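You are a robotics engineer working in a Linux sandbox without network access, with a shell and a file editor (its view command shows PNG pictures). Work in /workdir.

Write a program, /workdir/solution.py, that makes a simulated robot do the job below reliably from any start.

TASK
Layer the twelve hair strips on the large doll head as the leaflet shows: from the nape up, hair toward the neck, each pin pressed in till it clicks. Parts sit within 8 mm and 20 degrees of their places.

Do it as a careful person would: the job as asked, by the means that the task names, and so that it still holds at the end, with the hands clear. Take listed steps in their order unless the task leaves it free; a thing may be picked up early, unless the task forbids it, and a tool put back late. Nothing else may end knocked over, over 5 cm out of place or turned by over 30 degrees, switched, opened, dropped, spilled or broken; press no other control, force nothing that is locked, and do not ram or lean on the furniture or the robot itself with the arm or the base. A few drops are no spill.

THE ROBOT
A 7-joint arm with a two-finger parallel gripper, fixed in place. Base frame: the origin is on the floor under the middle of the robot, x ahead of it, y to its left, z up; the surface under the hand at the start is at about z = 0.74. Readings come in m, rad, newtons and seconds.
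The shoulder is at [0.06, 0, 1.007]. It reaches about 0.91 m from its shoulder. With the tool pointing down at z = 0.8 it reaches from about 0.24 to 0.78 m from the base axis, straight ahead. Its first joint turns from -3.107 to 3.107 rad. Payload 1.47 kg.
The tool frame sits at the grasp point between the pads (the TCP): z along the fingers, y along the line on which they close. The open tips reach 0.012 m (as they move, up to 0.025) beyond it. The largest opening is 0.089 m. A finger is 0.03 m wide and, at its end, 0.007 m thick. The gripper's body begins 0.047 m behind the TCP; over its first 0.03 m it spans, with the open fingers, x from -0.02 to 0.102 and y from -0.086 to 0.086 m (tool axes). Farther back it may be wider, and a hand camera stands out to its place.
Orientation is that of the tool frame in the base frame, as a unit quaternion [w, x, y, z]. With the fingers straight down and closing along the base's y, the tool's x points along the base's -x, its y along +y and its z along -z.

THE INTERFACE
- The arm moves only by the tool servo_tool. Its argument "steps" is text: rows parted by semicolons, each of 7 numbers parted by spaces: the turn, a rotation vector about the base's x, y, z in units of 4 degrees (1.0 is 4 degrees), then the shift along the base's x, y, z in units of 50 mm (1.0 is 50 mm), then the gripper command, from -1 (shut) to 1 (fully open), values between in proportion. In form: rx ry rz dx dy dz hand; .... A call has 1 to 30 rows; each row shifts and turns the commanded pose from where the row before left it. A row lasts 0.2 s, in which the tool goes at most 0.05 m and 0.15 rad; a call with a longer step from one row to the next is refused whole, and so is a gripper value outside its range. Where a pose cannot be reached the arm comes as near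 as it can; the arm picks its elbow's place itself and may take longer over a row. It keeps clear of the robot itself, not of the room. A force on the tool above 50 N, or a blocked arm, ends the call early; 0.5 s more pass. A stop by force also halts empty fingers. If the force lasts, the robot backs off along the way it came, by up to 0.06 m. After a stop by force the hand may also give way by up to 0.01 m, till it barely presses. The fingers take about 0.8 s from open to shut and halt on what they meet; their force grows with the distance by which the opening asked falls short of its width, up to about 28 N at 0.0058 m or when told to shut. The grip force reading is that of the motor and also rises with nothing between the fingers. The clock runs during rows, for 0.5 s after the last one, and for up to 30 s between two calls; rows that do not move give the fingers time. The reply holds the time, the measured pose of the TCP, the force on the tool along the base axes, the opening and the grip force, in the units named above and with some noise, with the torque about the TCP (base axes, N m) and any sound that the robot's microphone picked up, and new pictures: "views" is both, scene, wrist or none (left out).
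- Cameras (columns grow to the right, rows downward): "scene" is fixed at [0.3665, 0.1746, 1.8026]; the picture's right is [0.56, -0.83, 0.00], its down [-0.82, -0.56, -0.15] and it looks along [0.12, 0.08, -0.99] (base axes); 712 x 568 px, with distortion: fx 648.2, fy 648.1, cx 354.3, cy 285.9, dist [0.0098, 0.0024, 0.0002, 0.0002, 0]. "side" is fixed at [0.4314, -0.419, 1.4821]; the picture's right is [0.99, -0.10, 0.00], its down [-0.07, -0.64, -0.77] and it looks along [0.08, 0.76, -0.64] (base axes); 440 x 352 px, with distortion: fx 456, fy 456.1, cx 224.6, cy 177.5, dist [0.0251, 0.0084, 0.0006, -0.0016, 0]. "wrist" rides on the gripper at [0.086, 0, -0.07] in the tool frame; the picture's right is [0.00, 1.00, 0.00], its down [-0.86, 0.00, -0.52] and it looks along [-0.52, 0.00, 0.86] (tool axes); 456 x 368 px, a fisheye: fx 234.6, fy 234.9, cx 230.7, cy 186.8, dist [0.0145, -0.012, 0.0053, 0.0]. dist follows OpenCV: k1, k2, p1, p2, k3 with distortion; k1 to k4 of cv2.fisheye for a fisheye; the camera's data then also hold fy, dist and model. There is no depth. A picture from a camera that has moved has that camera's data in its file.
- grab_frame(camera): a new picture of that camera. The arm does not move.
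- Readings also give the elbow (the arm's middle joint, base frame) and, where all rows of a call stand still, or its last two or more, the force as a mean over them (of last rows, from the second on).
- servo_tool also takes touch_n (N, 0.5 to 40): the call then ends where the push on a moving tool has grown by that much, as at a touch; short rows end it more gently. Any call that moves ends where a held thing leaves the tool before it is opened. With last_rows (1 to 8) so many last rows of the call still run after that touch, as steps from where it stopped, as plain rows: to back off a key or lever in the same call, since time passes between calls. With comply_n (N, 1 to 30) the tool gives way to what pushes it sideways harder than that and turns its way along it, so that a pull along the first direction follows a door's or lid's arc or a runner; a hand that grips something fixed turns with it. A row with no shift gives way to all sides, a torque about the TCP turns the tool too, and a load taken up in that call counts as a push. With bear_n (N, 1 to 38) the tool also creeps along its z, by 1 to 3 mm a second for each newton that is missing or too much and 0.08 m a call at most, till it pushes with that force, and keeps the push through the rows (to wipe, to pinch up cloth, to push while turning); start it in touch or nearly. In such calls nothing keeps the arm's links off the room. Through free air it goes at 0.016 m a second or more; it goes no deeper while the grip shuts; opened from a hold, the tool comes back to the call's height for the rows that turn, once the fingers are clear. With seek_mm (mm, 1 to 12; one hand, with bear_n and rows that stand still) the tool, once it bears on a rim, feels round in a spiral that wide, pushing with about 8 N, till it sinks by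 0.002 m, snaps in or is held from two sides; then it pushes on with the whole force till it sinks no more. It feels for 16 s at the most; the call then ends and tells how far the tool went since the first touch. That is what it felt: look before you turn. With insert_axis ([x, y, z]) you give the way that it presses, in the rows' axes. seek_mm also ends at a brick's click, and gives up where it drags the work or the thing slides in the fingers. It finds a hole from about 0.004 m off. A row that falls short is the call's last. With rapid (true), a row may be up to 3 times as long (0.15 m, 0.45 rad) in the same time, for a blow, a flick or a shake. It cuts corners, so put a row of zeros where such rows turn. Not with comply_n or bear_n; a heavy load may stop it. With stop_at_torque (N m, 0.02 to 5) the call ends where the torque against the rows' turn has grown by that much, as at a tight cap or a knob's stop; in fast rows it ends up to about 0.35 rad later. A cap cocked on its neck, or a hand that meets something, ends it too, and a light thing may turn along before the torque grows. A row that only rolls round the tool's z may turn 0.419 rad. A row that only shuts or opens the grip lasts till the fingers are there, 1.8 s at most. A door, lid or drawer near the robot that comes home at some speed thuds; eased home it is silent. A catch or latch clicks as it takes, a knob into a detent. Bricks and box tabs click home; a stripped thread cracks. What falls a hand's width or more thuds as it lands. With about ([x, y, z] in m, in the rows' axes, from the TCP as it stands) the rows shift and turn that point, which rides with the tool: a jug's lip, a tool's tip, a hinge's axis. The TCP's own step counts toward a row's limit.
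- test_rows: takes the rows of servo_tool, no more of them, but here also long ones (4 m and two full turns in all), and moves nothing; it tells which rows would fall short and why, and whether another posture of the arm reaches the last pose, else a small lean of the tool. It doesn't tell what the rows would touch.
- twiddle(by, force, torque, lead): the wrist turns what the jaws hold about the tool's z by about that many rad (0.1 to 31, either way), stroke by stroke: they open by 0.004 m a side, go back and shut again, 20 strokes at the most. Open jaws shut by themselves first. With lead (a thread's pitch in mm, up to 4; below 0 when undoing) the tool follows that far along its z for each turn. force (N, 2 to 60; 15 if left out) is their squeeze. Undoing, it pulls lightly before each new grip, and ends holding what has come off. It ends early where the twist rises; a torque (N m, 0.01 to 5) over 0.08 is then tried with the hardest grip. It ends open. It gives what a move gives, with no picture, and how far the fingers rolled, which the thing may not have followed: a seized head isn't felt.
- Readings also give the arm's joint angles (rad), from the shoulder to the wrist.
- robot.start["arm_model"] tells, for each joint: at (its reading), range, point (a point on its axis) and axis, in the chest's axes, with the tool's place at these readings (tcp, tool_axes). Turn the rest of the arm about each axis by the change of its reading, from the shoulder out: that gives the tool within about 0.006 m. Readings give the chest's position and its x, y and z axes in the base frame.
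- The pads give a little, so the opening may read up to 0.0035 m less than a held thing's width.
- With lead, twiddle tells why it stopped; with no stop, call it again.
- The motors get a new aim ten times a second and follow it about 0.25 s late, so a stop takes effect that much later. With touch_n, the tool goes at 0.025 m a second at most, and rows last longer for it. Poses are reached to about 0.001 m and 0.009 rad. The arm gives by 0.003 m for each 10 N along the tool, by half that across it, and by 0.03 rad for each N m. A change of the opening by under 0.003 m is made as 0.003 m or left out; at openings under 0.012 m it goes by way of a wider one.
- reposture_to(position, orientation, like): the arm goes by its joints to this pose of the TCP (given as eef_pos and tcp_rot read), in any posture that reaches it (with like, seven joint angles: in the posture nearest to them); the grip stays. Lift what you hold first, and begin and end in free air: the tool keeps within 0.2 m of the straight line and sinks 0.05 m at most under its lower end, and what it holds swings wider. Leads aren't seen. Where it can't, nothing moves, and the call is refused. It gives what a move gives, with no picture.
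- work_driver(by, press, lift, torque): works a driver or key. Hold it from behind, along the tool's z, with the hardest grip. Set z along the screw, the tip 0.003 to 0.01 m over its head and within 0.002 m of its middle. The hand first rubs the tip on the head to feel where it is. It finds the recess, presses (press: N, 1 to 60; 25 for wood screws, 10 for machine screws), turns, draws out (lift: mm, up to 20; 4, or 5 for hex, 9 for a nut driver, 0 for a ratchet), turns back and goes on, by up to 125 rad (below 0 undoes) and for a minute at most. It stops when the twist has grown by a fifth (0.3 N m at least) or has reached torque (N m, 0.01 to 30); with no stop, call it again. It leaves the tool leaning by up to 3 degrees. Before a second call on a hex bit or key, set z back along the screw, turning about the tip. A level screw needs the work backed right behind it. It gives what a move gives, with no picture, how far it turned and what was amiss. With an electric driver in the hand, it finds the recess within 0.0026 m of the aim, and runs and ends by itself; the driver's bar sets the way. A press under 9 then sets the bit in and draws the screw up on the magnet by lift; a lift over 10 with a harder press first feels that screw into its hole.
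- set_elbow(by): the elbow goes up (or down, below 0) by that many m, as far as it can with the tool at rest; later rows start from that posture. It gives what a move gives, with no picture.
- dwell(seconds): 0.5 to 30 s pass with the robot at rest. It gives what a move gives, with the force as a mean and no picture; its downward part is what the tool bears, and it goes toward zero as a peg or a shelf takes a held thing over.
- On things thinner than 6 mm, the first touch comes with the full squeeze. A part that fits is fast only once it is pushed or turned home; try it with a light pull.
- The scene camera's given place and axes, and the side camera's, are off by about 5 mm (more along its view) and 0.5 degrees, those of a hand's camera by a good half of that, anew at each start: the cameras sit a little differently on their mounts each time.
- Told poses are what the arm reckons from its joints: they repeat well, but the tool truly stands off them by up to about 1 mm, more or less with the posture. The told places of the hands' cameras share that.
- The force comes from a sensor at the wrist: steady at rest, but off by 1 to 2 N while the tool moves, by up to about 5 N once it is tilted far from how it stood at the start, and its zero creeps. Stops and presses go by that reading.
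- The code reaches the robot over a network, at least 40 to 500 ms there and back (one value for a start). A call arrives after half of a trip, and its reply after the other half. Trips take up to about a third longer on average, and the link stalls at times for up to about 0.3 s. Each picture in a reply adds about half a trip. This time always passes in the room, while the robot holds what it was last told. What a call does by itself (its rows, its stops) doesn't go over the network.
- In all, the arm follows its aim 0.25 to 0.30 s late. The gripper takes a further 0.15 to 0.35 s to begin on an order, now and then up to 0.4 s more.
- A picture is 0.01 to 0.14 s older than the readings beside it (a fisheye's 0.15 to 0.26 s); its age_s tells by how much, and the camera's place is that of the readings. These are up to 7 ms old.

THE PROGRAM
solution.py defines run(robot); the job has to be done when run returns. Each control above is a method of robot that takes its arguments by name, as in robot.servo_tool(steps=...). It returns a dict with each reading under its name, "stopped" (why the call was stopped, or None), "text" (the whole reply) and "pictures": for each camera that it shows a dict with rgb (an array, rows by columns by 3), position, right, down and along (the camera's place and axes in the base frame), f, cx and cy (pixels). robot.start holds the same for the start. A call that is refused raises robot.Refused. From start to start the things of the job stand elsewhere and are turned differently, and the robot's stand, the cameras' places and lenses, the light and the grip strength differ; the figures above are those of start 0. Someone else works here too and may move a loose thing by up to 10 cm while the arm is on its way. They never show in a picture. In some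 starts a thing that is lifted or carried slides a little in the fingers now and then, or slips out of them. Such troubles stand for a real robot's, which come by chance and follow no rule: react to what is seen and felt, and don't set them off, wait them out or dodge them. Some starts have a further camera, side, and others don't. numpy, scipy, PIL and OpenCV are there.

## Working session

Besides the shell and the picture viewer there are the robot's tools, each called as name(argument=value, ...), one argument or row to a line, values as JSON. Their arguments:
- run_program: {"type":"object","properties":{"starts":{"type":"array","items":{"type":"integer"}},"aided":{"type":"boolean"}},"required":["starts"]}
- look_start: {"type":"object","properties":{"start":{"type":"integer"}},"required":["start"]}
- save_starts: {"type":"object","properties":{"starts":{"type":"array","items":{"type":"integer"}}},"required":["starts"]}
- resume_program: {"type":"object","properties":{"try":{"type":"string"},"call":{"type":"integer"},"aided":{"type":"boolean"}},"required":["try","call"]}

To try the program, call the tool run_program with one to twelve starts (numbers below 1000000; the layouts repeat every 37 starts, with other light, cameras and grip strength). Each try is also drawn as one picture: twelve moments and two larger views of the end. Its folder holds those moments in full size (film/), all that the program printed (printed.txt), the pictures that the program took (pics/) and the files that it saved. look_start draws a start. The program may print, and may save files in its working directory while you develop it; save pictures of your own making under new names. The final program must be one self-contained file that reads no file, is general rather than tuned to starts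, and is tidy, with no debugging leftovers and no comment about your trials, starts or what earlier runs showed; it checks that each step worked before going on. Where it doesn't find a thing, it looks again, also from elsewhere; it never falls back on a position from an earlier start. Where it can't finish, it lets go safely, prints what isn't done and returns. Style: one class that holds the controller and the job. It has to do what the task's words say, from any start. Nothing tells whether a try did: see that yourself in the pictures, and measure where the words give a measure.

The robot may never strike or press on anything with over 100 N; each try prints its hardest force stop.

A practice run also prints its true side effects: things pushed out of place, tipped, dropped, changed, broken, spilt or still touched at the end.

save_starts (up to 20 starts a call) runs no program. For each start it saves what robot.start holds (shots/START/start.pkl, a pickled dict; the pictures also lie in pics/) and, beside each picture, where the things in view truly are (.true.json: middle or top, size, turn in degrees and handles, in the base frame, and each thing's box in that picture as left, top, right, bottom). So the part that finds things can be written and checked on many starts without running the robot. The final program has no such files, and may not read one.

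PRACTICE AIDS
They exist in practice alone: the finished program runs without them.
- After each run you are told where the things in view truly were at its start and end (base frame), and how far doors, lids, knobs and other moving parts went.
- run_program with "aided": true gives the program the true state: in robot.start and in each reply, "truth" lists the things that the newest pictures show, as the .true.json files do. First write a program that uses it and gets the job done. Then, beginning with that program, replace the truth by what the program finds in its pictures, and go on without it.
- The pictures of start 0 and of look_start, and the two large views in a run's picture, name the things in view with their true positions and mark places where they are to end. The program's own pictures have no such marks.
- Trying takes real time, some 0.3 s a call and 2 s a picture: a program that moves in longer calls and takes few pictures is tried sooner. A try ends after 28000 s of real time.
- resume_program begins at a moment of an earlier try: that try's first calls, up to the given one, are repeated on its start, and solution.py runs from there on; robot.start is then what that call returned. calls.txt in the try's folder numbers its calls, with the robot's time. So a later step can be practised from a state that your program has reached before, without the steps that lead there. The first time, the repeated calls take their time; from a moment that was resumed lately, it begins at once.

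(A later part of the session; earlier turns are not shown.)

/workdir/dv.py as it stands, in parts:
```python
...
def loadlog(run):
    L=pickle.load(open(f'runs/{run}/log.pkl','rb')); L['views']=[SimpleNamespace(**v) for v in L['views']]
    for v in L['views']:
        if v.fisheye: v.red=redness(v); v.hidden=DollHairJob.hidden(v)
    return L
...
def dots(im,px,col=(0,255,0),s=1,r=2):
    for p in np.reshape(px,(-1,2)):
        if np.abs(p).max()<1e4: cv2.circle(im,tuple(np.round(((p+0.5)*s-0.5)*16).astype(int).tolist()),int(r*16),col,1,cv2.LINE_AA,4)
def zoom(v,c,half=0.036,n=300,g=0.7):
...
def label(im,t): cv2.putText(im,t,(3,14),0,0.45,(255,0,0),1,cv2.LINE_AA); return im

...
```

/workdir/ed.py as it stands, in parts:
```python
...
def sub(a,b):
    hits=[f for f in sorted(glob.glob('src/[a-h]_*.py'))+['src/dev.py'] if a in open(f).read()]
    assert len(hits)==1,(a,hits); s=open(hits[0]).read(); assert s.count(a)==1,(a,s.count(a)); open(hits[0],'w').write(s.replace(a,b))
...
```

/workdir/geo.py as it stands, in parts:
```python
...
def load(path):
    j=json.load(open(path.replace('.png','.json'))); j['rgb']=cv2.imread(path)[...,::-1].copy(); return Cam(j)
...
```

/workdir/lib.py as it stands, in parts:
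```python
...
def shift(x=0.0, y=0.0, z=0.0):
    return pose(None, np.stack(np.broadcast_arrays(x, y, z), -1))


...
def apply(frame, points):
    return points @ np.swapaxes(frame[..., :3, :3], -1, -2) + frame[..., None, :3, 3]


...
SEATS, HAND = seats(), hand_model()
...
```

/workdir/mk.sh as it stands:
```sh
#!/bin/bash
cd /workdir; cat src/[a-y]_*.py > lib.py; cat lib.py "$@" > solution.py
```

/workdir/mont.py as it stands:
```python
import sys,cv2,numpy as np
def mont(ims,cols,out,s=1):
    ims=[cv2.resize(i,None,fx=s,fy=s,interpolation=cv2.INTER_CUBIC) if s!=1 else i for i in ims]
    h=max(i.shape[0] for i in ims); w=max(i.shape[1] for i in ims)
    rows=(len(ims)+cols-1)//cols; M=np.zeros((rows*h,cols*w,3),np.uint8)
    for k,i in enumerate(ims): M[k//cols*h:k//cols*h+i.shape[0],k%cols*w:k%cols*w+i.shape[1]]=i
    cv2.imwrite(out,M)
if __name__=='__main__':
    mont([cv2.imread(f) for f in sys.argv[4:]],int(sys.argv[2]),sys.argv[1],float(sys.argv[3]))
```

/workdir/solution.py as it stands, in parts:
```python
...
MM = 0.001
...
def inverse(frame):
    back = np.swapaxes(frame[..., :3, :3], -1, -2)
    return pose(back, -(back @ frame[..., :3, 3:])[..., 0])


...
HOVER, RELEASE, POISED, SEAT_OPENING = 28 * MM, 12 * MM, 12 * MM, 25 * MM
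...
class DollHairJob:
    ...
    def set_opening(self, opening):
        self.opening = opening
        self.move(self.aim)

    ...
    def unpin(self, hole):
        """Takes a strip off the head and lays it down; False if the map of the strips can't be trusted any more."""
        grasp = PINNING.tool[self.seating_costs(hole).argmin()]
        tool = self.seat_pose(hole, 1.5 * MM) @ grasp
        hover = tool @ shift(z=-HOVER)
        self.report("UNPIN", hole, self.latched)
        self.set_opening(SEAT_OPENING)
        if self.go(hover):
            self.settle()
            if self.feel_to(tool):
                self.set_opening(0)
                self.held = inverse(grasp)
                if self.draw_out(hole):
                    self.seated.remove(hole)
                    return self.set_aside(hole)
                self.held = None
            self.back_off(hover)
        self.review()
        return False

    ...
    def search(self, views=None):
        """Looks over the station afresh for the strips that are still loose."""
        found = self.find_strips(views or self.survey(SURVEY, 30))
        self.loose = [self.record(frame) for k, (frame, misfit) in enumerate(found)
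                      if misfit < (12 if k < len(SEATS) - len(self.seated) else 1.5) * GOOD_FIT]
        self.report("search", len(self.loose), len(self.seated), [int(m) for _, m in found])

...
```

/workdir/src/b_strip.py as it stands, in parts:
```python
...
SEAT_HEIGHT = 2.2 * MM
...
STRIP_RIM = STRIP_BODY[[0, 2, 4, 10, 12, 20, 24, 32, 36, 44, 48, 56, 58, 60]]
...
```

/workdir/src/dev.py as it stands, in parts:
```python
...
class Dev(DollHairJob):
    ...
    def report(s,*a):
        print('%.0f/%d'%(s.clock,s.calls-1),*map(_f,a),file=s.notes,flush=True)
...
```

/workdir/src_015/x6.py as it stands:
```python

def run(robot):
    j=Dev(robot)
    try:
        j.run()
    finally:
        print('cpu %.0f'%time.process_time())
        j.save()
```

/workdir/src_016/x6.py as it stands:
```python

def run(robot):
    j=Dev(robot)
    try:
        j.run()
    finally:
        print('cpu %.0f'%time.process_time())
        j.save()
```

```bash
cd /workdir; for r in 019_start104 020_start108; do echo $r; grep -v "in hand\|inspect 2 [0-4]\|grip pinning 18.0mm 17\| touch \| put \|it sank" runs/$r/notes.txt | cut -c1-140; cat runs/$r/printed.txt | tail -3; done; cat p_even.txt p_odd.txt | grep -c "11:"; cat p_even.txt p_odd.txt | grep "NO" | cut -c1-200
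```

```text
019_start104
207/1     heard: pop latched 0
207/1 drawn out 9.2mm [-0.4 -0.3 0.0mm] 17.9mm 0
228/15 UNPIN 0 0
247/25 drawn out 16.4mm [-0.7 -0.6 0.0mm] 18.2mm 0
284/43 PIN 0 at [149, -46, 4] hair 63 tilt 18 fails 0 hand 18,-1 cost 0.0 lean 0
324/64 press -1.3mm [9.0 0.5 16.7] snap
352/80 PIN 1 at [148, 61, 4] hair -29 tilt 18 fails 0 hand 11,-1 cost 0.5 lean -7
393/102 press -0.8mm [3.8 5.1 18.2] snap
418/116 PIN 2 at [64, -225, -1] hair 2 tilt 5 fails 0 hand 5,-0 cost 1.6 lean -0
457/138 press -2.0mm [-1.6 1.0 15.5] snap
481/153 PIN 3 at [174, 179, 10] hair -126 tilt 1 fails 0 hand 6,-1 cost 0.5 lean 7
520/176 press -0.9mm [6.6 4.3 16.6] snap
542/190 PIN 4 at [-123, -153, 4] hair 83 tilt 17 fails 0 hand 10,-2 cost 1.5 lean -7
585/216 press -1.1mm [2.6 0.4 13.1] snap
607/231 PIN 5 at [-103, 212, 4] hair -161 tilt 18 fails 0 hand 11,1 cost 2.4 lean -7
639/249 press -0.5mm [-0.3 6.0 15.7] snap
671/272 review [9, 18, 9, 18, 36, 18, 18, 36, 18, 9, 36, 9] [0, 0, 0, 0, 0, 0, 18, 36, 18, 9, 36, 9]
671/272 UNPIN 5 6
685/279     heard: pop latched 5
685/279 drawn out 15.9mm [-1.3 1.3 0.0mm] 17.9mm 5
702/289 UNPIN 4 5
717/298     heard: pop latched 4
717/298 drawn out 16.3mm [-1.5 0.1 -0.2] 17.9mm 4
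737/309 UNPIN 3 4
755/319     heard: pop latched 3
755/319 drawn out 15.3mm [-1.2 -0.7 -0.7] 17.9mm 3
774/331 UNPIN 2 3
792/339     heard: pop latched 2
792/339 drawn out 15.3mm [-0.8 0.8 0.0mm] 17.9mm 2
825/361 review [9, 18, 9, 18, 36, 18, 18, 36, 18, 9, 36, 9] [0, 0, 9, 18, 36, 18, 18, 36, 18, 9, 36, 9]
842/370 PIN 2 at [77, 209, 4] hair -180 tilt 18 fails 0 hand 11,1 cost 0.6 lean -7
880/392 press -1.3mm [-1.7 1.4 13.9] snap
905/408 PIN 3 at [150, -47, 4] hair 59 tilt 18 fails 0 hand 18,-1 cost 0.0 lean -0
947/431 press -1.4mm [4.0 -0.2 14.4] snap
975/448 PIN 4 at [150, 43, 4] hair 91 tilt 18 fails 0 hand 18,-1 cost 0.1 lean -0
1015/469 press -1.8mm [2.3 2.8 15.9] snap
1037/483 PIN 5 at [-62, 210, 4] hair -0 tilt 18 fails 0 hand 18,-1 cost 0.1 lean 0
1081/508 press -1.8mm [-1.2 8.9 19.7] snap
1105/524 review [9, 18, 9, 18, 36, 18, 18, 36, 18, 9, 36, 9] [0, 0, 0, 0, 0, 0, 18, 36, 18, 9, 36, 9]
020_start108
227/0     heard: pop latched -1
230/1 drawn out 13.3mm [-0.3 -0.1 -0.4] 17.8mm 1
279/27 PIN 1 at [163, 31, 4] hair -28 tilt 18 fails 0 hand 11,-1 cost 0.3 lean -7
329/50 press -0.3mm [3.1 0.2 17.1] snap
332/52     heard: pop latched 1
334/53 UNPIN 1 1
347/60 drawn out 15.9mm [-0.1 -0.1 -0.4] 17.8mm 1
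386/78 PIN 1 at [163, 26, 4] hair 59 tilt 18 fails 0 hand 11,-1 cost 0.3 lean -7
429/96     heard: snap, pop latched 1
429/96 press -1.4mm [2.4 2.9 14.5] snap
433/98     heard: pop latched 0
433/98 drawn out 12.3mm [0.2 0.3 -0.4] 17.8mm 0
461/113 UNPIN 0 0
506/139 review [9, 18, 9, 18, 36, 18, 18, 36, 18, 9, 36, 9] [0, 18, 9, 18, 36, 18, 18, 36, 18, 9, 36, 9]
565/171 search 11 1 [15, 24, 27, 29, 31, 32, 32, 33, 34, 36, 36]
565/171 UNPIN 0 0
627/198 review [9, 18, 9, 18, 36, 18, 18, 36, 18, 9, 36, 9] [0, 18, 9, 18, 36, 18, 18, 36, 18, 9, 36, 9]
639/202    swing True [-0.72, -0.75, -0.16, 2.95, 1.01, 0.72, -1.76] [-0.182, -1.007, -0.824, 3.032, 0.091, 0.428, -1.122]
681/226 search 11 1 [21, 28, 29, 31, 34, 35, 37, 38, 41, 47, 50]
681/226 UNPIN 0 0
718/235 drawn out 16.2mm [-0.2 1.4 0.0mm] 17.8mm 0
752/251 PIN 0 at [179, 61, 4] hair -31 tilt 18 fails 0 hand 17,2 cost 0.0 lean 0
814/277 seek -0.6mm ['the tool went since the first touch: [0.0043, 0.0036, -0.0035]']
814/277 press -0.6mm [0.2 -1.6 7.9] snap
843/293 PIN 1 at [195, -28, 4] hair -91 tilt 18 fails 0 hand 11,1 cost 0.3 lean -7
888/315 press -1.2mm [2.7 2.6 18.1] snap
913/328 PIN 2 at [-136, 213, 4] hair 105 tilt 18 fails 0 hand 11,1 cost 1.2 lean -7
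952/345 press -0.7mm [-1.5 2.8 15.9] snap
978/358 PIN 3 at [119, -32, 4] hair -54 tilt 18 fails 0 hand 25,1 cost 0.2 lean 7
1000/367    STOP the held thing left the tool; the commanded pose is now the measured one [-1.0 0.0mm 1.0] 0.0mm
1000/367    swing False [-0.78, 0.02, 0.0, 2.08, 0.56, 1.26, -1.1] [-0.49, 0.642, 0.033, 1.456, 0.25, 1.381, -2.375]
1000/367    go failed [0.447, -0.222, 0.964] [0.575, -0.192, 0.854] [-0.49, 0.642, 0.033, 1.456, 0.25, 1.381, -2.375]
1053/396 search 8 3 [24, 25, 26, 27, 28, 29, 33, 36]
1090/409 PIN 3 at [110, -16, 4] hair -52 tilt 18 fails 0 hand 39,0 cost 1.3 lean 21
1140/433 press -1.6mm [3.1 -0.4 15.6] snap
1173/452 PIN 4 at [89, 65, 4] hair 165 tilt 18 fails 0 hand 4,1 cost 1.6 lean -14
1216/474 press -1.7mm [2.5 3.0 18.2] snap
1242/487 CARRY at [146, 215, 4] hair -152 tilt 18 fails 0 hand -5,1 cost 2.5 hair skew 0
1257/493 grip hair 26.6mm 26.2mm
1291/510 PIN 5 at [179, -32, 4] hair 30 tilt 18 fails 0 hand 18,-1 cost 0.1 lean 0
1321/523    STOP the held thing left the tool; the commanded pose is now the measured one [2.4 0.3 2.4] 0.0mm
1321/523     heard: thud latched 5
1321/523    swing False [-0.04, -0.34, 0.05, 2.47, -0.58, 0.94, 0.45] [-0.127, 0.173, 0.026, 1.915, -0.38, 1.178, 1.215]
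1321/523    go failed [0.45, -0.083, 0.963] [0.54, -0.123, 0.943] [-0.127, 0.173, 0.026, 1.915, -0.38, 1.178, 1.215]
1330/527    swing True [-0.4, -0.97, -0.14, 3.07, 0.41, 0.39, -0.75] [-0.246, -1.021, -0.442, 3.093, -0.147, 0.363, -0.387]
1376/553 search 7 5 [15, 25, 27, 28, 33, 33, 44]
1404/559 CARRY at [-131, 70, 4] hair -152 tilt 18 fails 0 hand 55,1 cost 3.6 hair skew 0
1420/563    swing True [-1.13, -0.26, -0.12, 3.05, 1.19, 1.02, -2.75] [-0.333, -1.466, -2.032, 3.061, -1.122, 0.932, -1.281]
1428/567 grip hair 26.2mm 25.9mm
1476/590 PIN 5 at [177, 15, 4] hair 88 tilt 18 fails 0 hand 17,2 cost 0.1 lean -0
1515/607 press -1.7mm [-1.1 6.2 15.9] snap
1542/622 review [9, 18, 9, 18, 36, 18, 18, 36, 18, 9, 36, 9] [0, 0, 0, 0, 0, 0, 18, 36, 18, 9, 36, 9]
1542/622 UNPIN 5 6
1561/630     heard: pop latched 5
1561/630 drawn out 14.3mm [-0.5 -0.9 -0.6] 17.8mm 5
1582/640 UNPIN 4 5
1599/647     heard: pop latched 4
1599/647 drawn out 15.8mm [-0.3 0.4 -0.6] 17.8mm 4
1621/658 UNPIN 3 4
1644/670     heard: pop latched 3
1644/670 drawn out 15.3mm [-0.5 1.3 0.3] 17.8mm 3
1661/678 UNPIN 2 3
1684/688     heard: pop latched 2
1684/688 drawn out 14.5mm [0.3 -0.4 -0.4] 17.8mm 2
1730/714 review [9, 18, 9, 18, 36, 18, 18, 36, 18, 9, 27, 9] [0, 0, 9, 18, 36, 18, 18, 36, 18, 9, 27, 9]
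1750/724 PIN 2 at [177, -31, 4] hair 30 tilt 18 fails 0 hand 11,1 cost 0.6 lean -7
1801/738 seek 0.2mm ['the tool went since the first touch: [0.0005, 0.0012, -0.0007]']
1805/740 press -0.8mm [-7.5 -5.9 18.7] snap
1829/752 PIN 3 at [163, 46, 4] hair -60 tilt 18 fails 0 hand 18,0 cost 0.0 lean -0
1883/779 press -1.1mm [3.0 -1.5 15.8] snap
1910/793 PIN 4 at [133, 210, 4] hair -1 tilt 18 fails 0 hand 18,1 cost 0.2 lean -0
1954/813 press -1.1mm [2.6 5.8 18.7] snap
1978/826 PIN 5 at [108, -60, 4] hair -180 tilt 17 fails 0 hand 10,-1 cost 0.4 lean -7
2026/850 press -0.4mm [-0.9 1.6 14.7] snap
2058/867 review [9, 18, 9, 18, 36, 18, 18, 36, 18, 9, 36, 9] [0, 0, 0, 0, 0, 0, 18, 36, 18, 9, 36, 9]
37
```

```bash
cd /workdir; awk '($1>=113 && $1<=122)||($1>=172 && $1<=182)||($1>=227 && $1<=236)' runs/020_start108/full.txt | sed 's/\[[^]]*,[^]]*\]//' | cut -c1-120; echo;  awk '($1>=44 && $1<=53)||($1>=90&&$1<=98)' runs/020_start108/full.txt | sed 's/\[[^]]*,[^]]*\]//' | cut -c1-120; cat t47.py
```

```text
113 461.3 [ 0.6147 -0.078   0.8052]  [ 0.2  0.2 -0.1] 0.0301 
114 463.1 [ 0.6147 -0.0778  0.8052]  [ 0.06  0.15 -0.47] 0.0248 
115 464.7 [ 0.614  -0.0765  0.8249]  [ 0.3  0.3 -0.3] 0.0248 
116 467.0 [ 0.6376 -0.0818  1.0883]  [ 0.  -0.4 -0.2] 0.0248 
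117 468.4 [ 0.6369 -0.0828  1.0849]  [-0.1  0.2 -0.3] 0.0248 
118 469.9 [ 0.6375 -0.0818  1.0863]  [ 0.2  0.3 -0.6] 0.0248 
119 472.7 [ 0.416  -0.208   0.9471]  [-0.6  1.4  0.6] 0.0248 
120 474.1 [ 0.4163 -0.2088  0.9275]  [-0.2  0.9  0. ] 0.0248 
121 475.6 [ 0.4168 -0.2076  0.9275]  [-0.2  0.9  0.1] 0.0248 
122 477.0 [ 0.4163 -0.2086  0.9266]  [-0.1  1.4  0.3] 0.0248 
172 581.8 [ 0.3305 -0.1096  0.879 ]  [-0.51  1.08 -0.21] 0.0248 
173 583.4 [ 0.3309 -0.1099  0.889 ]  [-0.3  0.7 -0.5] 0.0248 
174 585.9 [ 0.3777 -0.1535  0.9503]  [-0.4  1.2 -0.2] 0.0248 
175 587.4 [ 0.3788 -0.154   0.9514]  [-0.5  1.1 -0.1] 0.0248 
176 589.0 [ 0.3779 -0.1535  0.9517]  [-0.5  1.3 -0.3] 0.0248 
177 590.7 [ 0.4158 -0.208   0.9467]  [-0.8  0.5  0. ] 0.0248 
178 592.2 [ 0.4172 -0.2081  0.947 ]  [-0.5  0.8 -0.1] 0.0248 
179 593.7 [ 0.4156 -0.2081  0.9478]  [-1.   0.9 -0.2] 0.0248 
180 596.0 [ 0.4167 -0.2086  0.9287]  [-0.6  1.3 -0.4] 0.0248 
181 597.4 [ 0.4156 -0.208   0.9273]  [-0.6  1.4 -0.3] 0.0248 
182 598.9 [ 0.4164 -0.2088  0.9274]  [-0.3  1.5 -0.3] 0.0248 
227 701.6 [ 0.3142 -0.0911  0.8787]  [-0.2   0.4  -0.41] 0.0248 
228 703.5 [ 0.3645 -0.1424  0.9489]  [-0.5  1.1 -0.3] 0.0248 
229 705.0 [ 0.3645 -0.1422  0.949 ]  [-0.5  1.  -0.5] 0.0248 
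230 706.9 [ 0.4166 -0.2082  0.9474]  [-0.7  1.4 -0.3] 0.0248 
231 708.3 [ 0.4165 -0.2083  0.9272]  [-0.8  1.2  0.1] 0.0248 
232 711.0 [ 0.4267 -0.1985  0.9092]  [-0.9  1.3  0.1] 0.0248 stopped in row 8: the force on the tool changed by as much 
233 712.8 [ 0.4285 -0.1962  0.9061]  [-0.8  1.1  0.1] 0.0248 
234 714.7 [ 0.4285 -0.1963  0.9062]  [-0.73  0.98  0.  ] 0.0178 
235 718.0 [ 0.4225 -0.2025  0.9169]  [-0.2  1.4  0. ] 0.0178 
236 721.8 [ 0.4225 -0.2017  0.9569]  [-0.6  1.4  0.2] 0.0178 

44 318.8 [ 0.4275 -0.1526  0.9177]  [ 1.2  0.2 -0.1] 0.0178 stopped in row 9: the force on the tool changed by as much a
45 320.4 [ 0.4277 -0.1527  0.9174]  [0.7 0.6 2.4] 0.0178 
46 322.1 [ 0.4288 -0.1528  0.9164]  [-0.6 -0.2  3.8] 0.0178 
47 323.7 [ 0.4297 -0.1526  0.9152]  [-0.3 -0.4  4.7] 0.0178 
48 325.4 [ 0.4304 -0.1527  0.9148]  [-2.8  0.2  7.3] 0.0178 
49 327.1 [ 0.4308 -0.1529  0.9145]  [-6.3  2.4 11.9] 0.0178 
50 328.8 [ 0.431  -0.1526  0.9142]  [-8.1  3.3 14.4] 0.0178 
51 330.2 [ 0.4308 -0.1525  0.9142]  [ 5.5 -1.  -0.2] 0.0178 
52 331.9 [ 0.4294 -0.1519  0.9129]  [ 0.83 -0.28  0.3 ] 0.0248 
53 333.5 [ 0.419  -0.1519  0.9396]  [-0.1  0.2 -0.3] 0.0248 
90 415.4 [ 0.4012 -0.1521  0.9666]  [ 0.5  0.1 -0.6] 0.0178 
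91 418.7 [ 0.4238 -0.1522  0.9246]  [-0.2  0.3 -0.1] 0.0178 
93 423.5 [ 0.43   -0.1523  0.914 ]  [-0.3  0.4  0.3] 0.0178 stopped in row 14: the force on the tool changed by as much 
94 425.3 [ 0.4301 -0.1523  0.9139]  [-1.4  1.1  3.4] 0.0178 
95 426.9 [ 0.4303 -0.1524  0.9139]  [-6.1  1.8  8.6] 0.0178 
96 428.6 [ 0.4311 -0.1526  0.913 ]  [-9.6  2.7 11.3] 0.0178 
97 430.1 [ 0.431  -0.1526  0.9129]  [-1.   0.8  2.7] 0.0178 
98 433.3 [ 0.4238 -0.1526  0.9247]  [ 0.2  0.3 -0.4] 0.0178 
from dv import *
ims=[]
for run,t0,t1 in (('016_start108',200,260),('016_start104',170,230)):
    L=loadlog(run); S=L['station']; c=apply(S@SEATS[1]@shift(y=0.014),np.zeros((1,3)))[0]; n=0
    for v in L['views']:
        if t0<=v.clock<=t1 and n<4:
            im,pr=zoom(v,c,0.055,380,0.8); n+=1
            for k in (0,1): dots(im,pr(apply(S@SEATS[k]@shift(z=SEAT_HEIGHT),STRIP_RIM)),r=1)
            ims.append(label(im,'%s %.0f'%(run,v.clock)))
mont(ims,4,'v/a.png')
```

```bash
cd /workdir; awk '($1>=120 && $1<=128)||($1>=180 && $1<=187)' runs/020_start108/full.txt | cut -c1-170; cat > t54.py <<'E'
from dv import *
ims=[]
run='020_start108'
L=loadlog(run); S=L['station']; c=apply(S@SEATS[1]@shift(y=0.014),np.zeros((1,3)))[0]
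for t0,t1,m in ((300,320,1),(410,425,1),(480,507,4),(865,885,2)):
    n=0
    for v in L['views']:
        if t0<=v.clock<=t1 and n<m:
            im,pr=zoom(v,c,0.06,380,0.8); n+=1
            for k in (0,1): dots(im,pr(apply(S@SEATS[k]@shift(z=SEAT_HEIGHT),STRIP_RIM)),r=1)
            ims.append(label(im,'%s %.0f'%(run,v.clock)))
mont(ims,4,'v/a.png')
E
./mk.sh; OMP_NUM_THREADS=1 python t54.py
```

```text
120 474.1 [ 0.4163 -0.2088  0.9275] [-0.74, -0.09, -0.11, 2.36, 0.78, 1.09, -1.42] [-0.2  0.9  0. ] 0.0248 
121 475.6 [ 0.4168 -0.2076  0.9275] [-0.74, -0.1, -0.11, 2.36, 0.77, 1.08, -1.41] [-0.2  0.9  0.1] 0.0248 
122 477.0 [ 0.4163 -0.2086  0.9266] [-0.74, -0.09, -0.11, 2.36, 0.78, 1.09, -1.42] [-0.1  1.4  0.3] 0.0248 
123 479.6 [ 0.4255 -0.1991  0.9099] [-0.71, -0.06, -0.09, 2.38, 0.82, 1.03, -1.44] [-0.7  0.7  0.9] 0.0252 stopped in row 8: the force on the tool changed by as much a
124 481.3 [ 0.4259 -0.1995  0.9096] [-0.71, -0.06, -0.09, 2.38, 0.82, 1.03, -1.44] [-1.   0.7  1.7] 0.0248 stopped in row 4: the force on the tool changed by as much a
125 482.8 [ 0.4157 -0.2089  0.9264] [-0.73, -0.09, -0.12, 2.36, 0.78, 1.09, -1.42] [-0.3  1.   0.5] 0.0248 
126 484.2 [ 0.4165 -0.2079  0.9272] [-0.73, -0.09, -0.12, 2.36, 0.78, 1.09, -1.42] [-0.7  0.8  0.4] 0.0248 
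127 486.1 [ 0.4165 -0.208   0.9271] [-0.73, -0.09, -0.12, 2.36, 0.78, 1.09, -1.42] [-0.67  0.71  0.41] 0.0 
128 487.7 [ 0.4162 -0.2074  0.9473] [-0.73, -0.13, -0.12, 2.34, 0.75, 1.13, -1.37] [-0.4  1.   0.1] 0.0 
180 596.0 [ 0.4167 -0.2086  0.9287] [-0.72, -0.1, -0.13, 2.36, 0.77, 1.09, -1.41] [-0.6  1.3 -0.4] 0.0248 
181 597.4 [ 0.4156 -0.208   0.9273] [-0.72, -0.1, -0.13, 2.37, 0.77, 1.08, -1.42] [-0.6  1.4 -0.3] 0.0248 
182 598.9 [ 0.4164 -0.2088  0.9274] [-0.72, -0.09, -0.13, 2.36, 0.77, 1.1, -1.41] [-0.3  1.5 -0.3] 0.0248 
183 601.5 [ 0.4259 -0.1992  0.9097] [-0.7, -0.06, -0.11, 2.38, 0.81, 1.04, -1.43] [-0.8  0.6  0.4] 0.0248 stopped in row 8: the force on the tool changed by as much a
184 603.2 [ 0.4262 -0.1994  0.9095] [-0.7, -0.06, -0.12, 2.38, 0.81, 1.04, -1.43] [-1.4  1.5  1.7] 0.0248 stopped in row 3: the force on the tool changed by as much a
185 604.7 [ 0.4164 -0.2095  0.9264] [-0.71, -0.09, -0.14, 2.36, 0.77, 1.09, -1.42] [-0.8  0.9  0. ] 0.0248 
186 606.1 [ 0.4163 -0.2076  0.9273] [-0.71, -0.1, -0.13, 2.37, 0.77, 1.08, -1.41] [-0.7  1.  -0.1] 0.0248 
187 608.0 [ 0.4164 -0.2078  0.9274] [-0.71, -0.1, -0.13, 2.37, 0.77, 1.08, -1.41] [-0.77  1.12 -0.04] 0.0 
```

View /workdir/v/a.png

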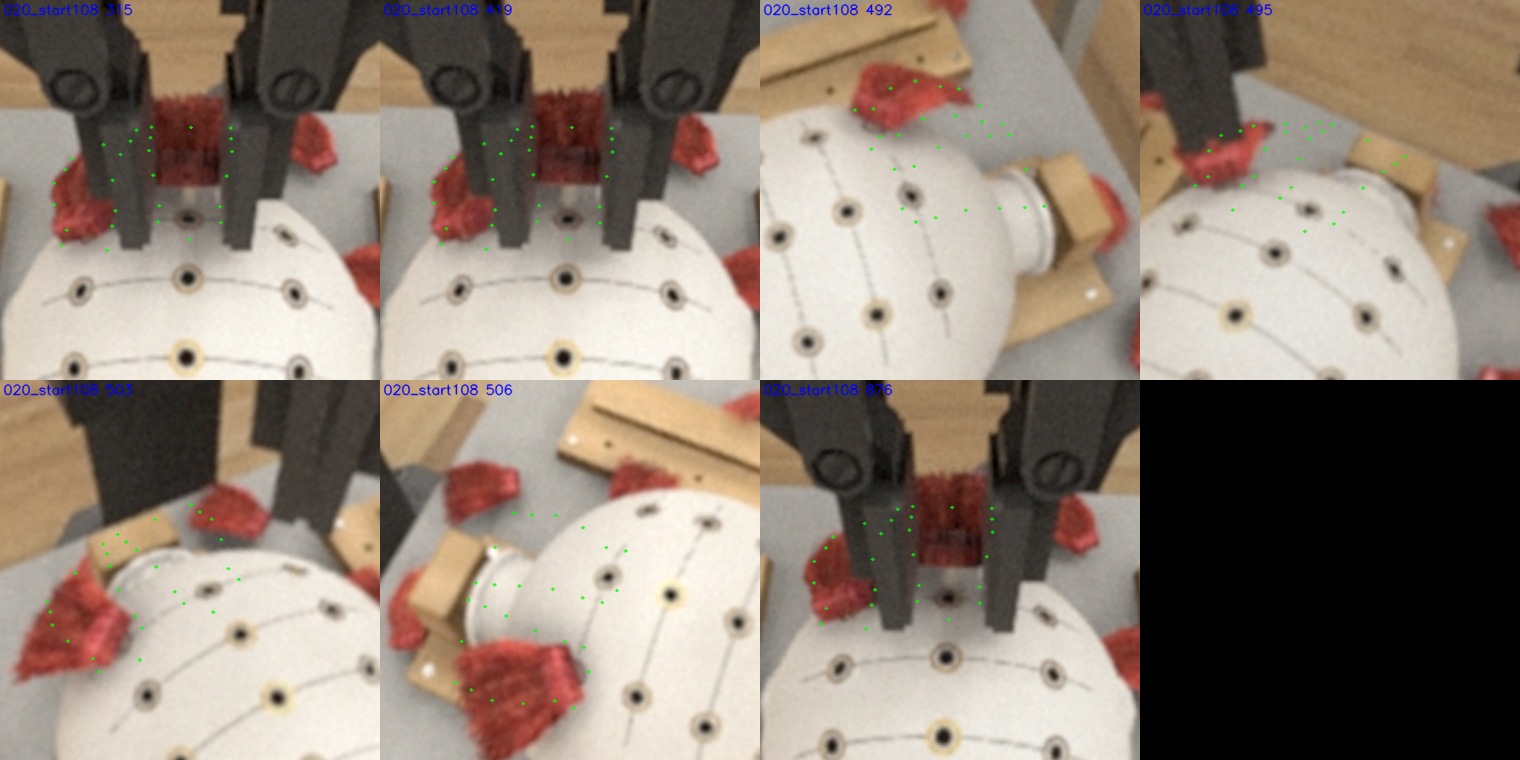

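```bash
cd /workdir; cat > /tmp/e.py <<'E'
import sys; sys.path.insert(0,'/workdir')
from ed import *
sub('''        self.report("UNPIN", hole, self.latched)
        self.set_opening(SEAT_OPENING)''','''        self.report("UNPIN", hole, self.latched)
        self.set_opening(SEAT_OPENING + 4 * MM * (self.futile % 3))''')
E
python /tmp/e.py; ./mk.sh src/dev.py src/x6.py; rm -rf src_021; cp -r src src_021; cp solution.py sol_021.py; python -c "
for s in (129,130,131,141,145,142,133,113,116,120,123,124): print(s,s%37,end='; ')"; cat > t55.py <<'E'
from dv import *
import glob,re
for d in sorted(glob.glob('runs/01[2-6]_*'))+['runs/020_start108']:
    try: L=pickle.load(open(d+'/log.pkl','rb'))
    except: continue
    S=L['station']; prev=None
    for l in open(d+'/full.txt'):
        if 'left the tool' in l:
            p=np.array(re.search(r'\[([^]]*)\]',l).group(1).split(),float)
            print(d[5:],l.split()[1],(apply(inverse(S),p[None])[0]*1e3).round())
E
OMP_NUM_THREADS=1 python t55.py
```

```text
129 18; 130 19; 131 20; 141 30; 145 34; 142 31; 133 22; 113 2; 116 5; 120 9; 123 12; 124 13; 012_start1 1947.1 [139. -40.  31.]
012_start1 2254.6 [133.  45.  85.]
012_start11 1779.8 [169.  42.  31.]
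012_start18 1277.4 [-98. 196.  42.]
012_start18 1461.0 [-97. 197.  42.]
012_start28 712.2 [116.  68. 118.]
012_start28 1017.3 [-72. 112.  48.]
012_start28 1297.8 [155.  -9.  31.]
012_start28 1623.6 [157.  -9.  29.]
012_start28 1875.0 [139. -28.  65.]
012_start28 1951.9 [146.  -6.  74.]
013_start16 1065.5 [ 106. -214.   83.]
013_start20 852.3 [ 83. -71.  34.]
013_start20 1098.5 [ 94. 112. 278.]
014_start48 443.0 [115.   3.  47.]
014_start48 483.4 [161.  16.  72.]
014_start57 865.8 [161.  76.  80.]
015_start74 1277.1 [192. 187.  98.]
015_start74 1470.5 [ 172. -126.  123.]
015_start80 874.9 [129.  21. 214.]
015_start81 916.6 [155.  21.  85.]
015_start87 372.0 [149. -40.  89.]
015_start88 962.0 [138.  50.  46.]
015_start89 498.3 [168. -11. 161.]
015_start91 1606.1 [164.  99. 125.]
016_start105 685.5 [-111.   92.   39.]
016_start105 994.6 [146. -86.  87.]
016_start105 1077.6 [-117.   96.   45.]
016_start106 864.8 [139.  64. 102.]
020_start108 999.7 [115. -40. 114.]
020_start108 1320.7 [ 80.  30. 203.]
```

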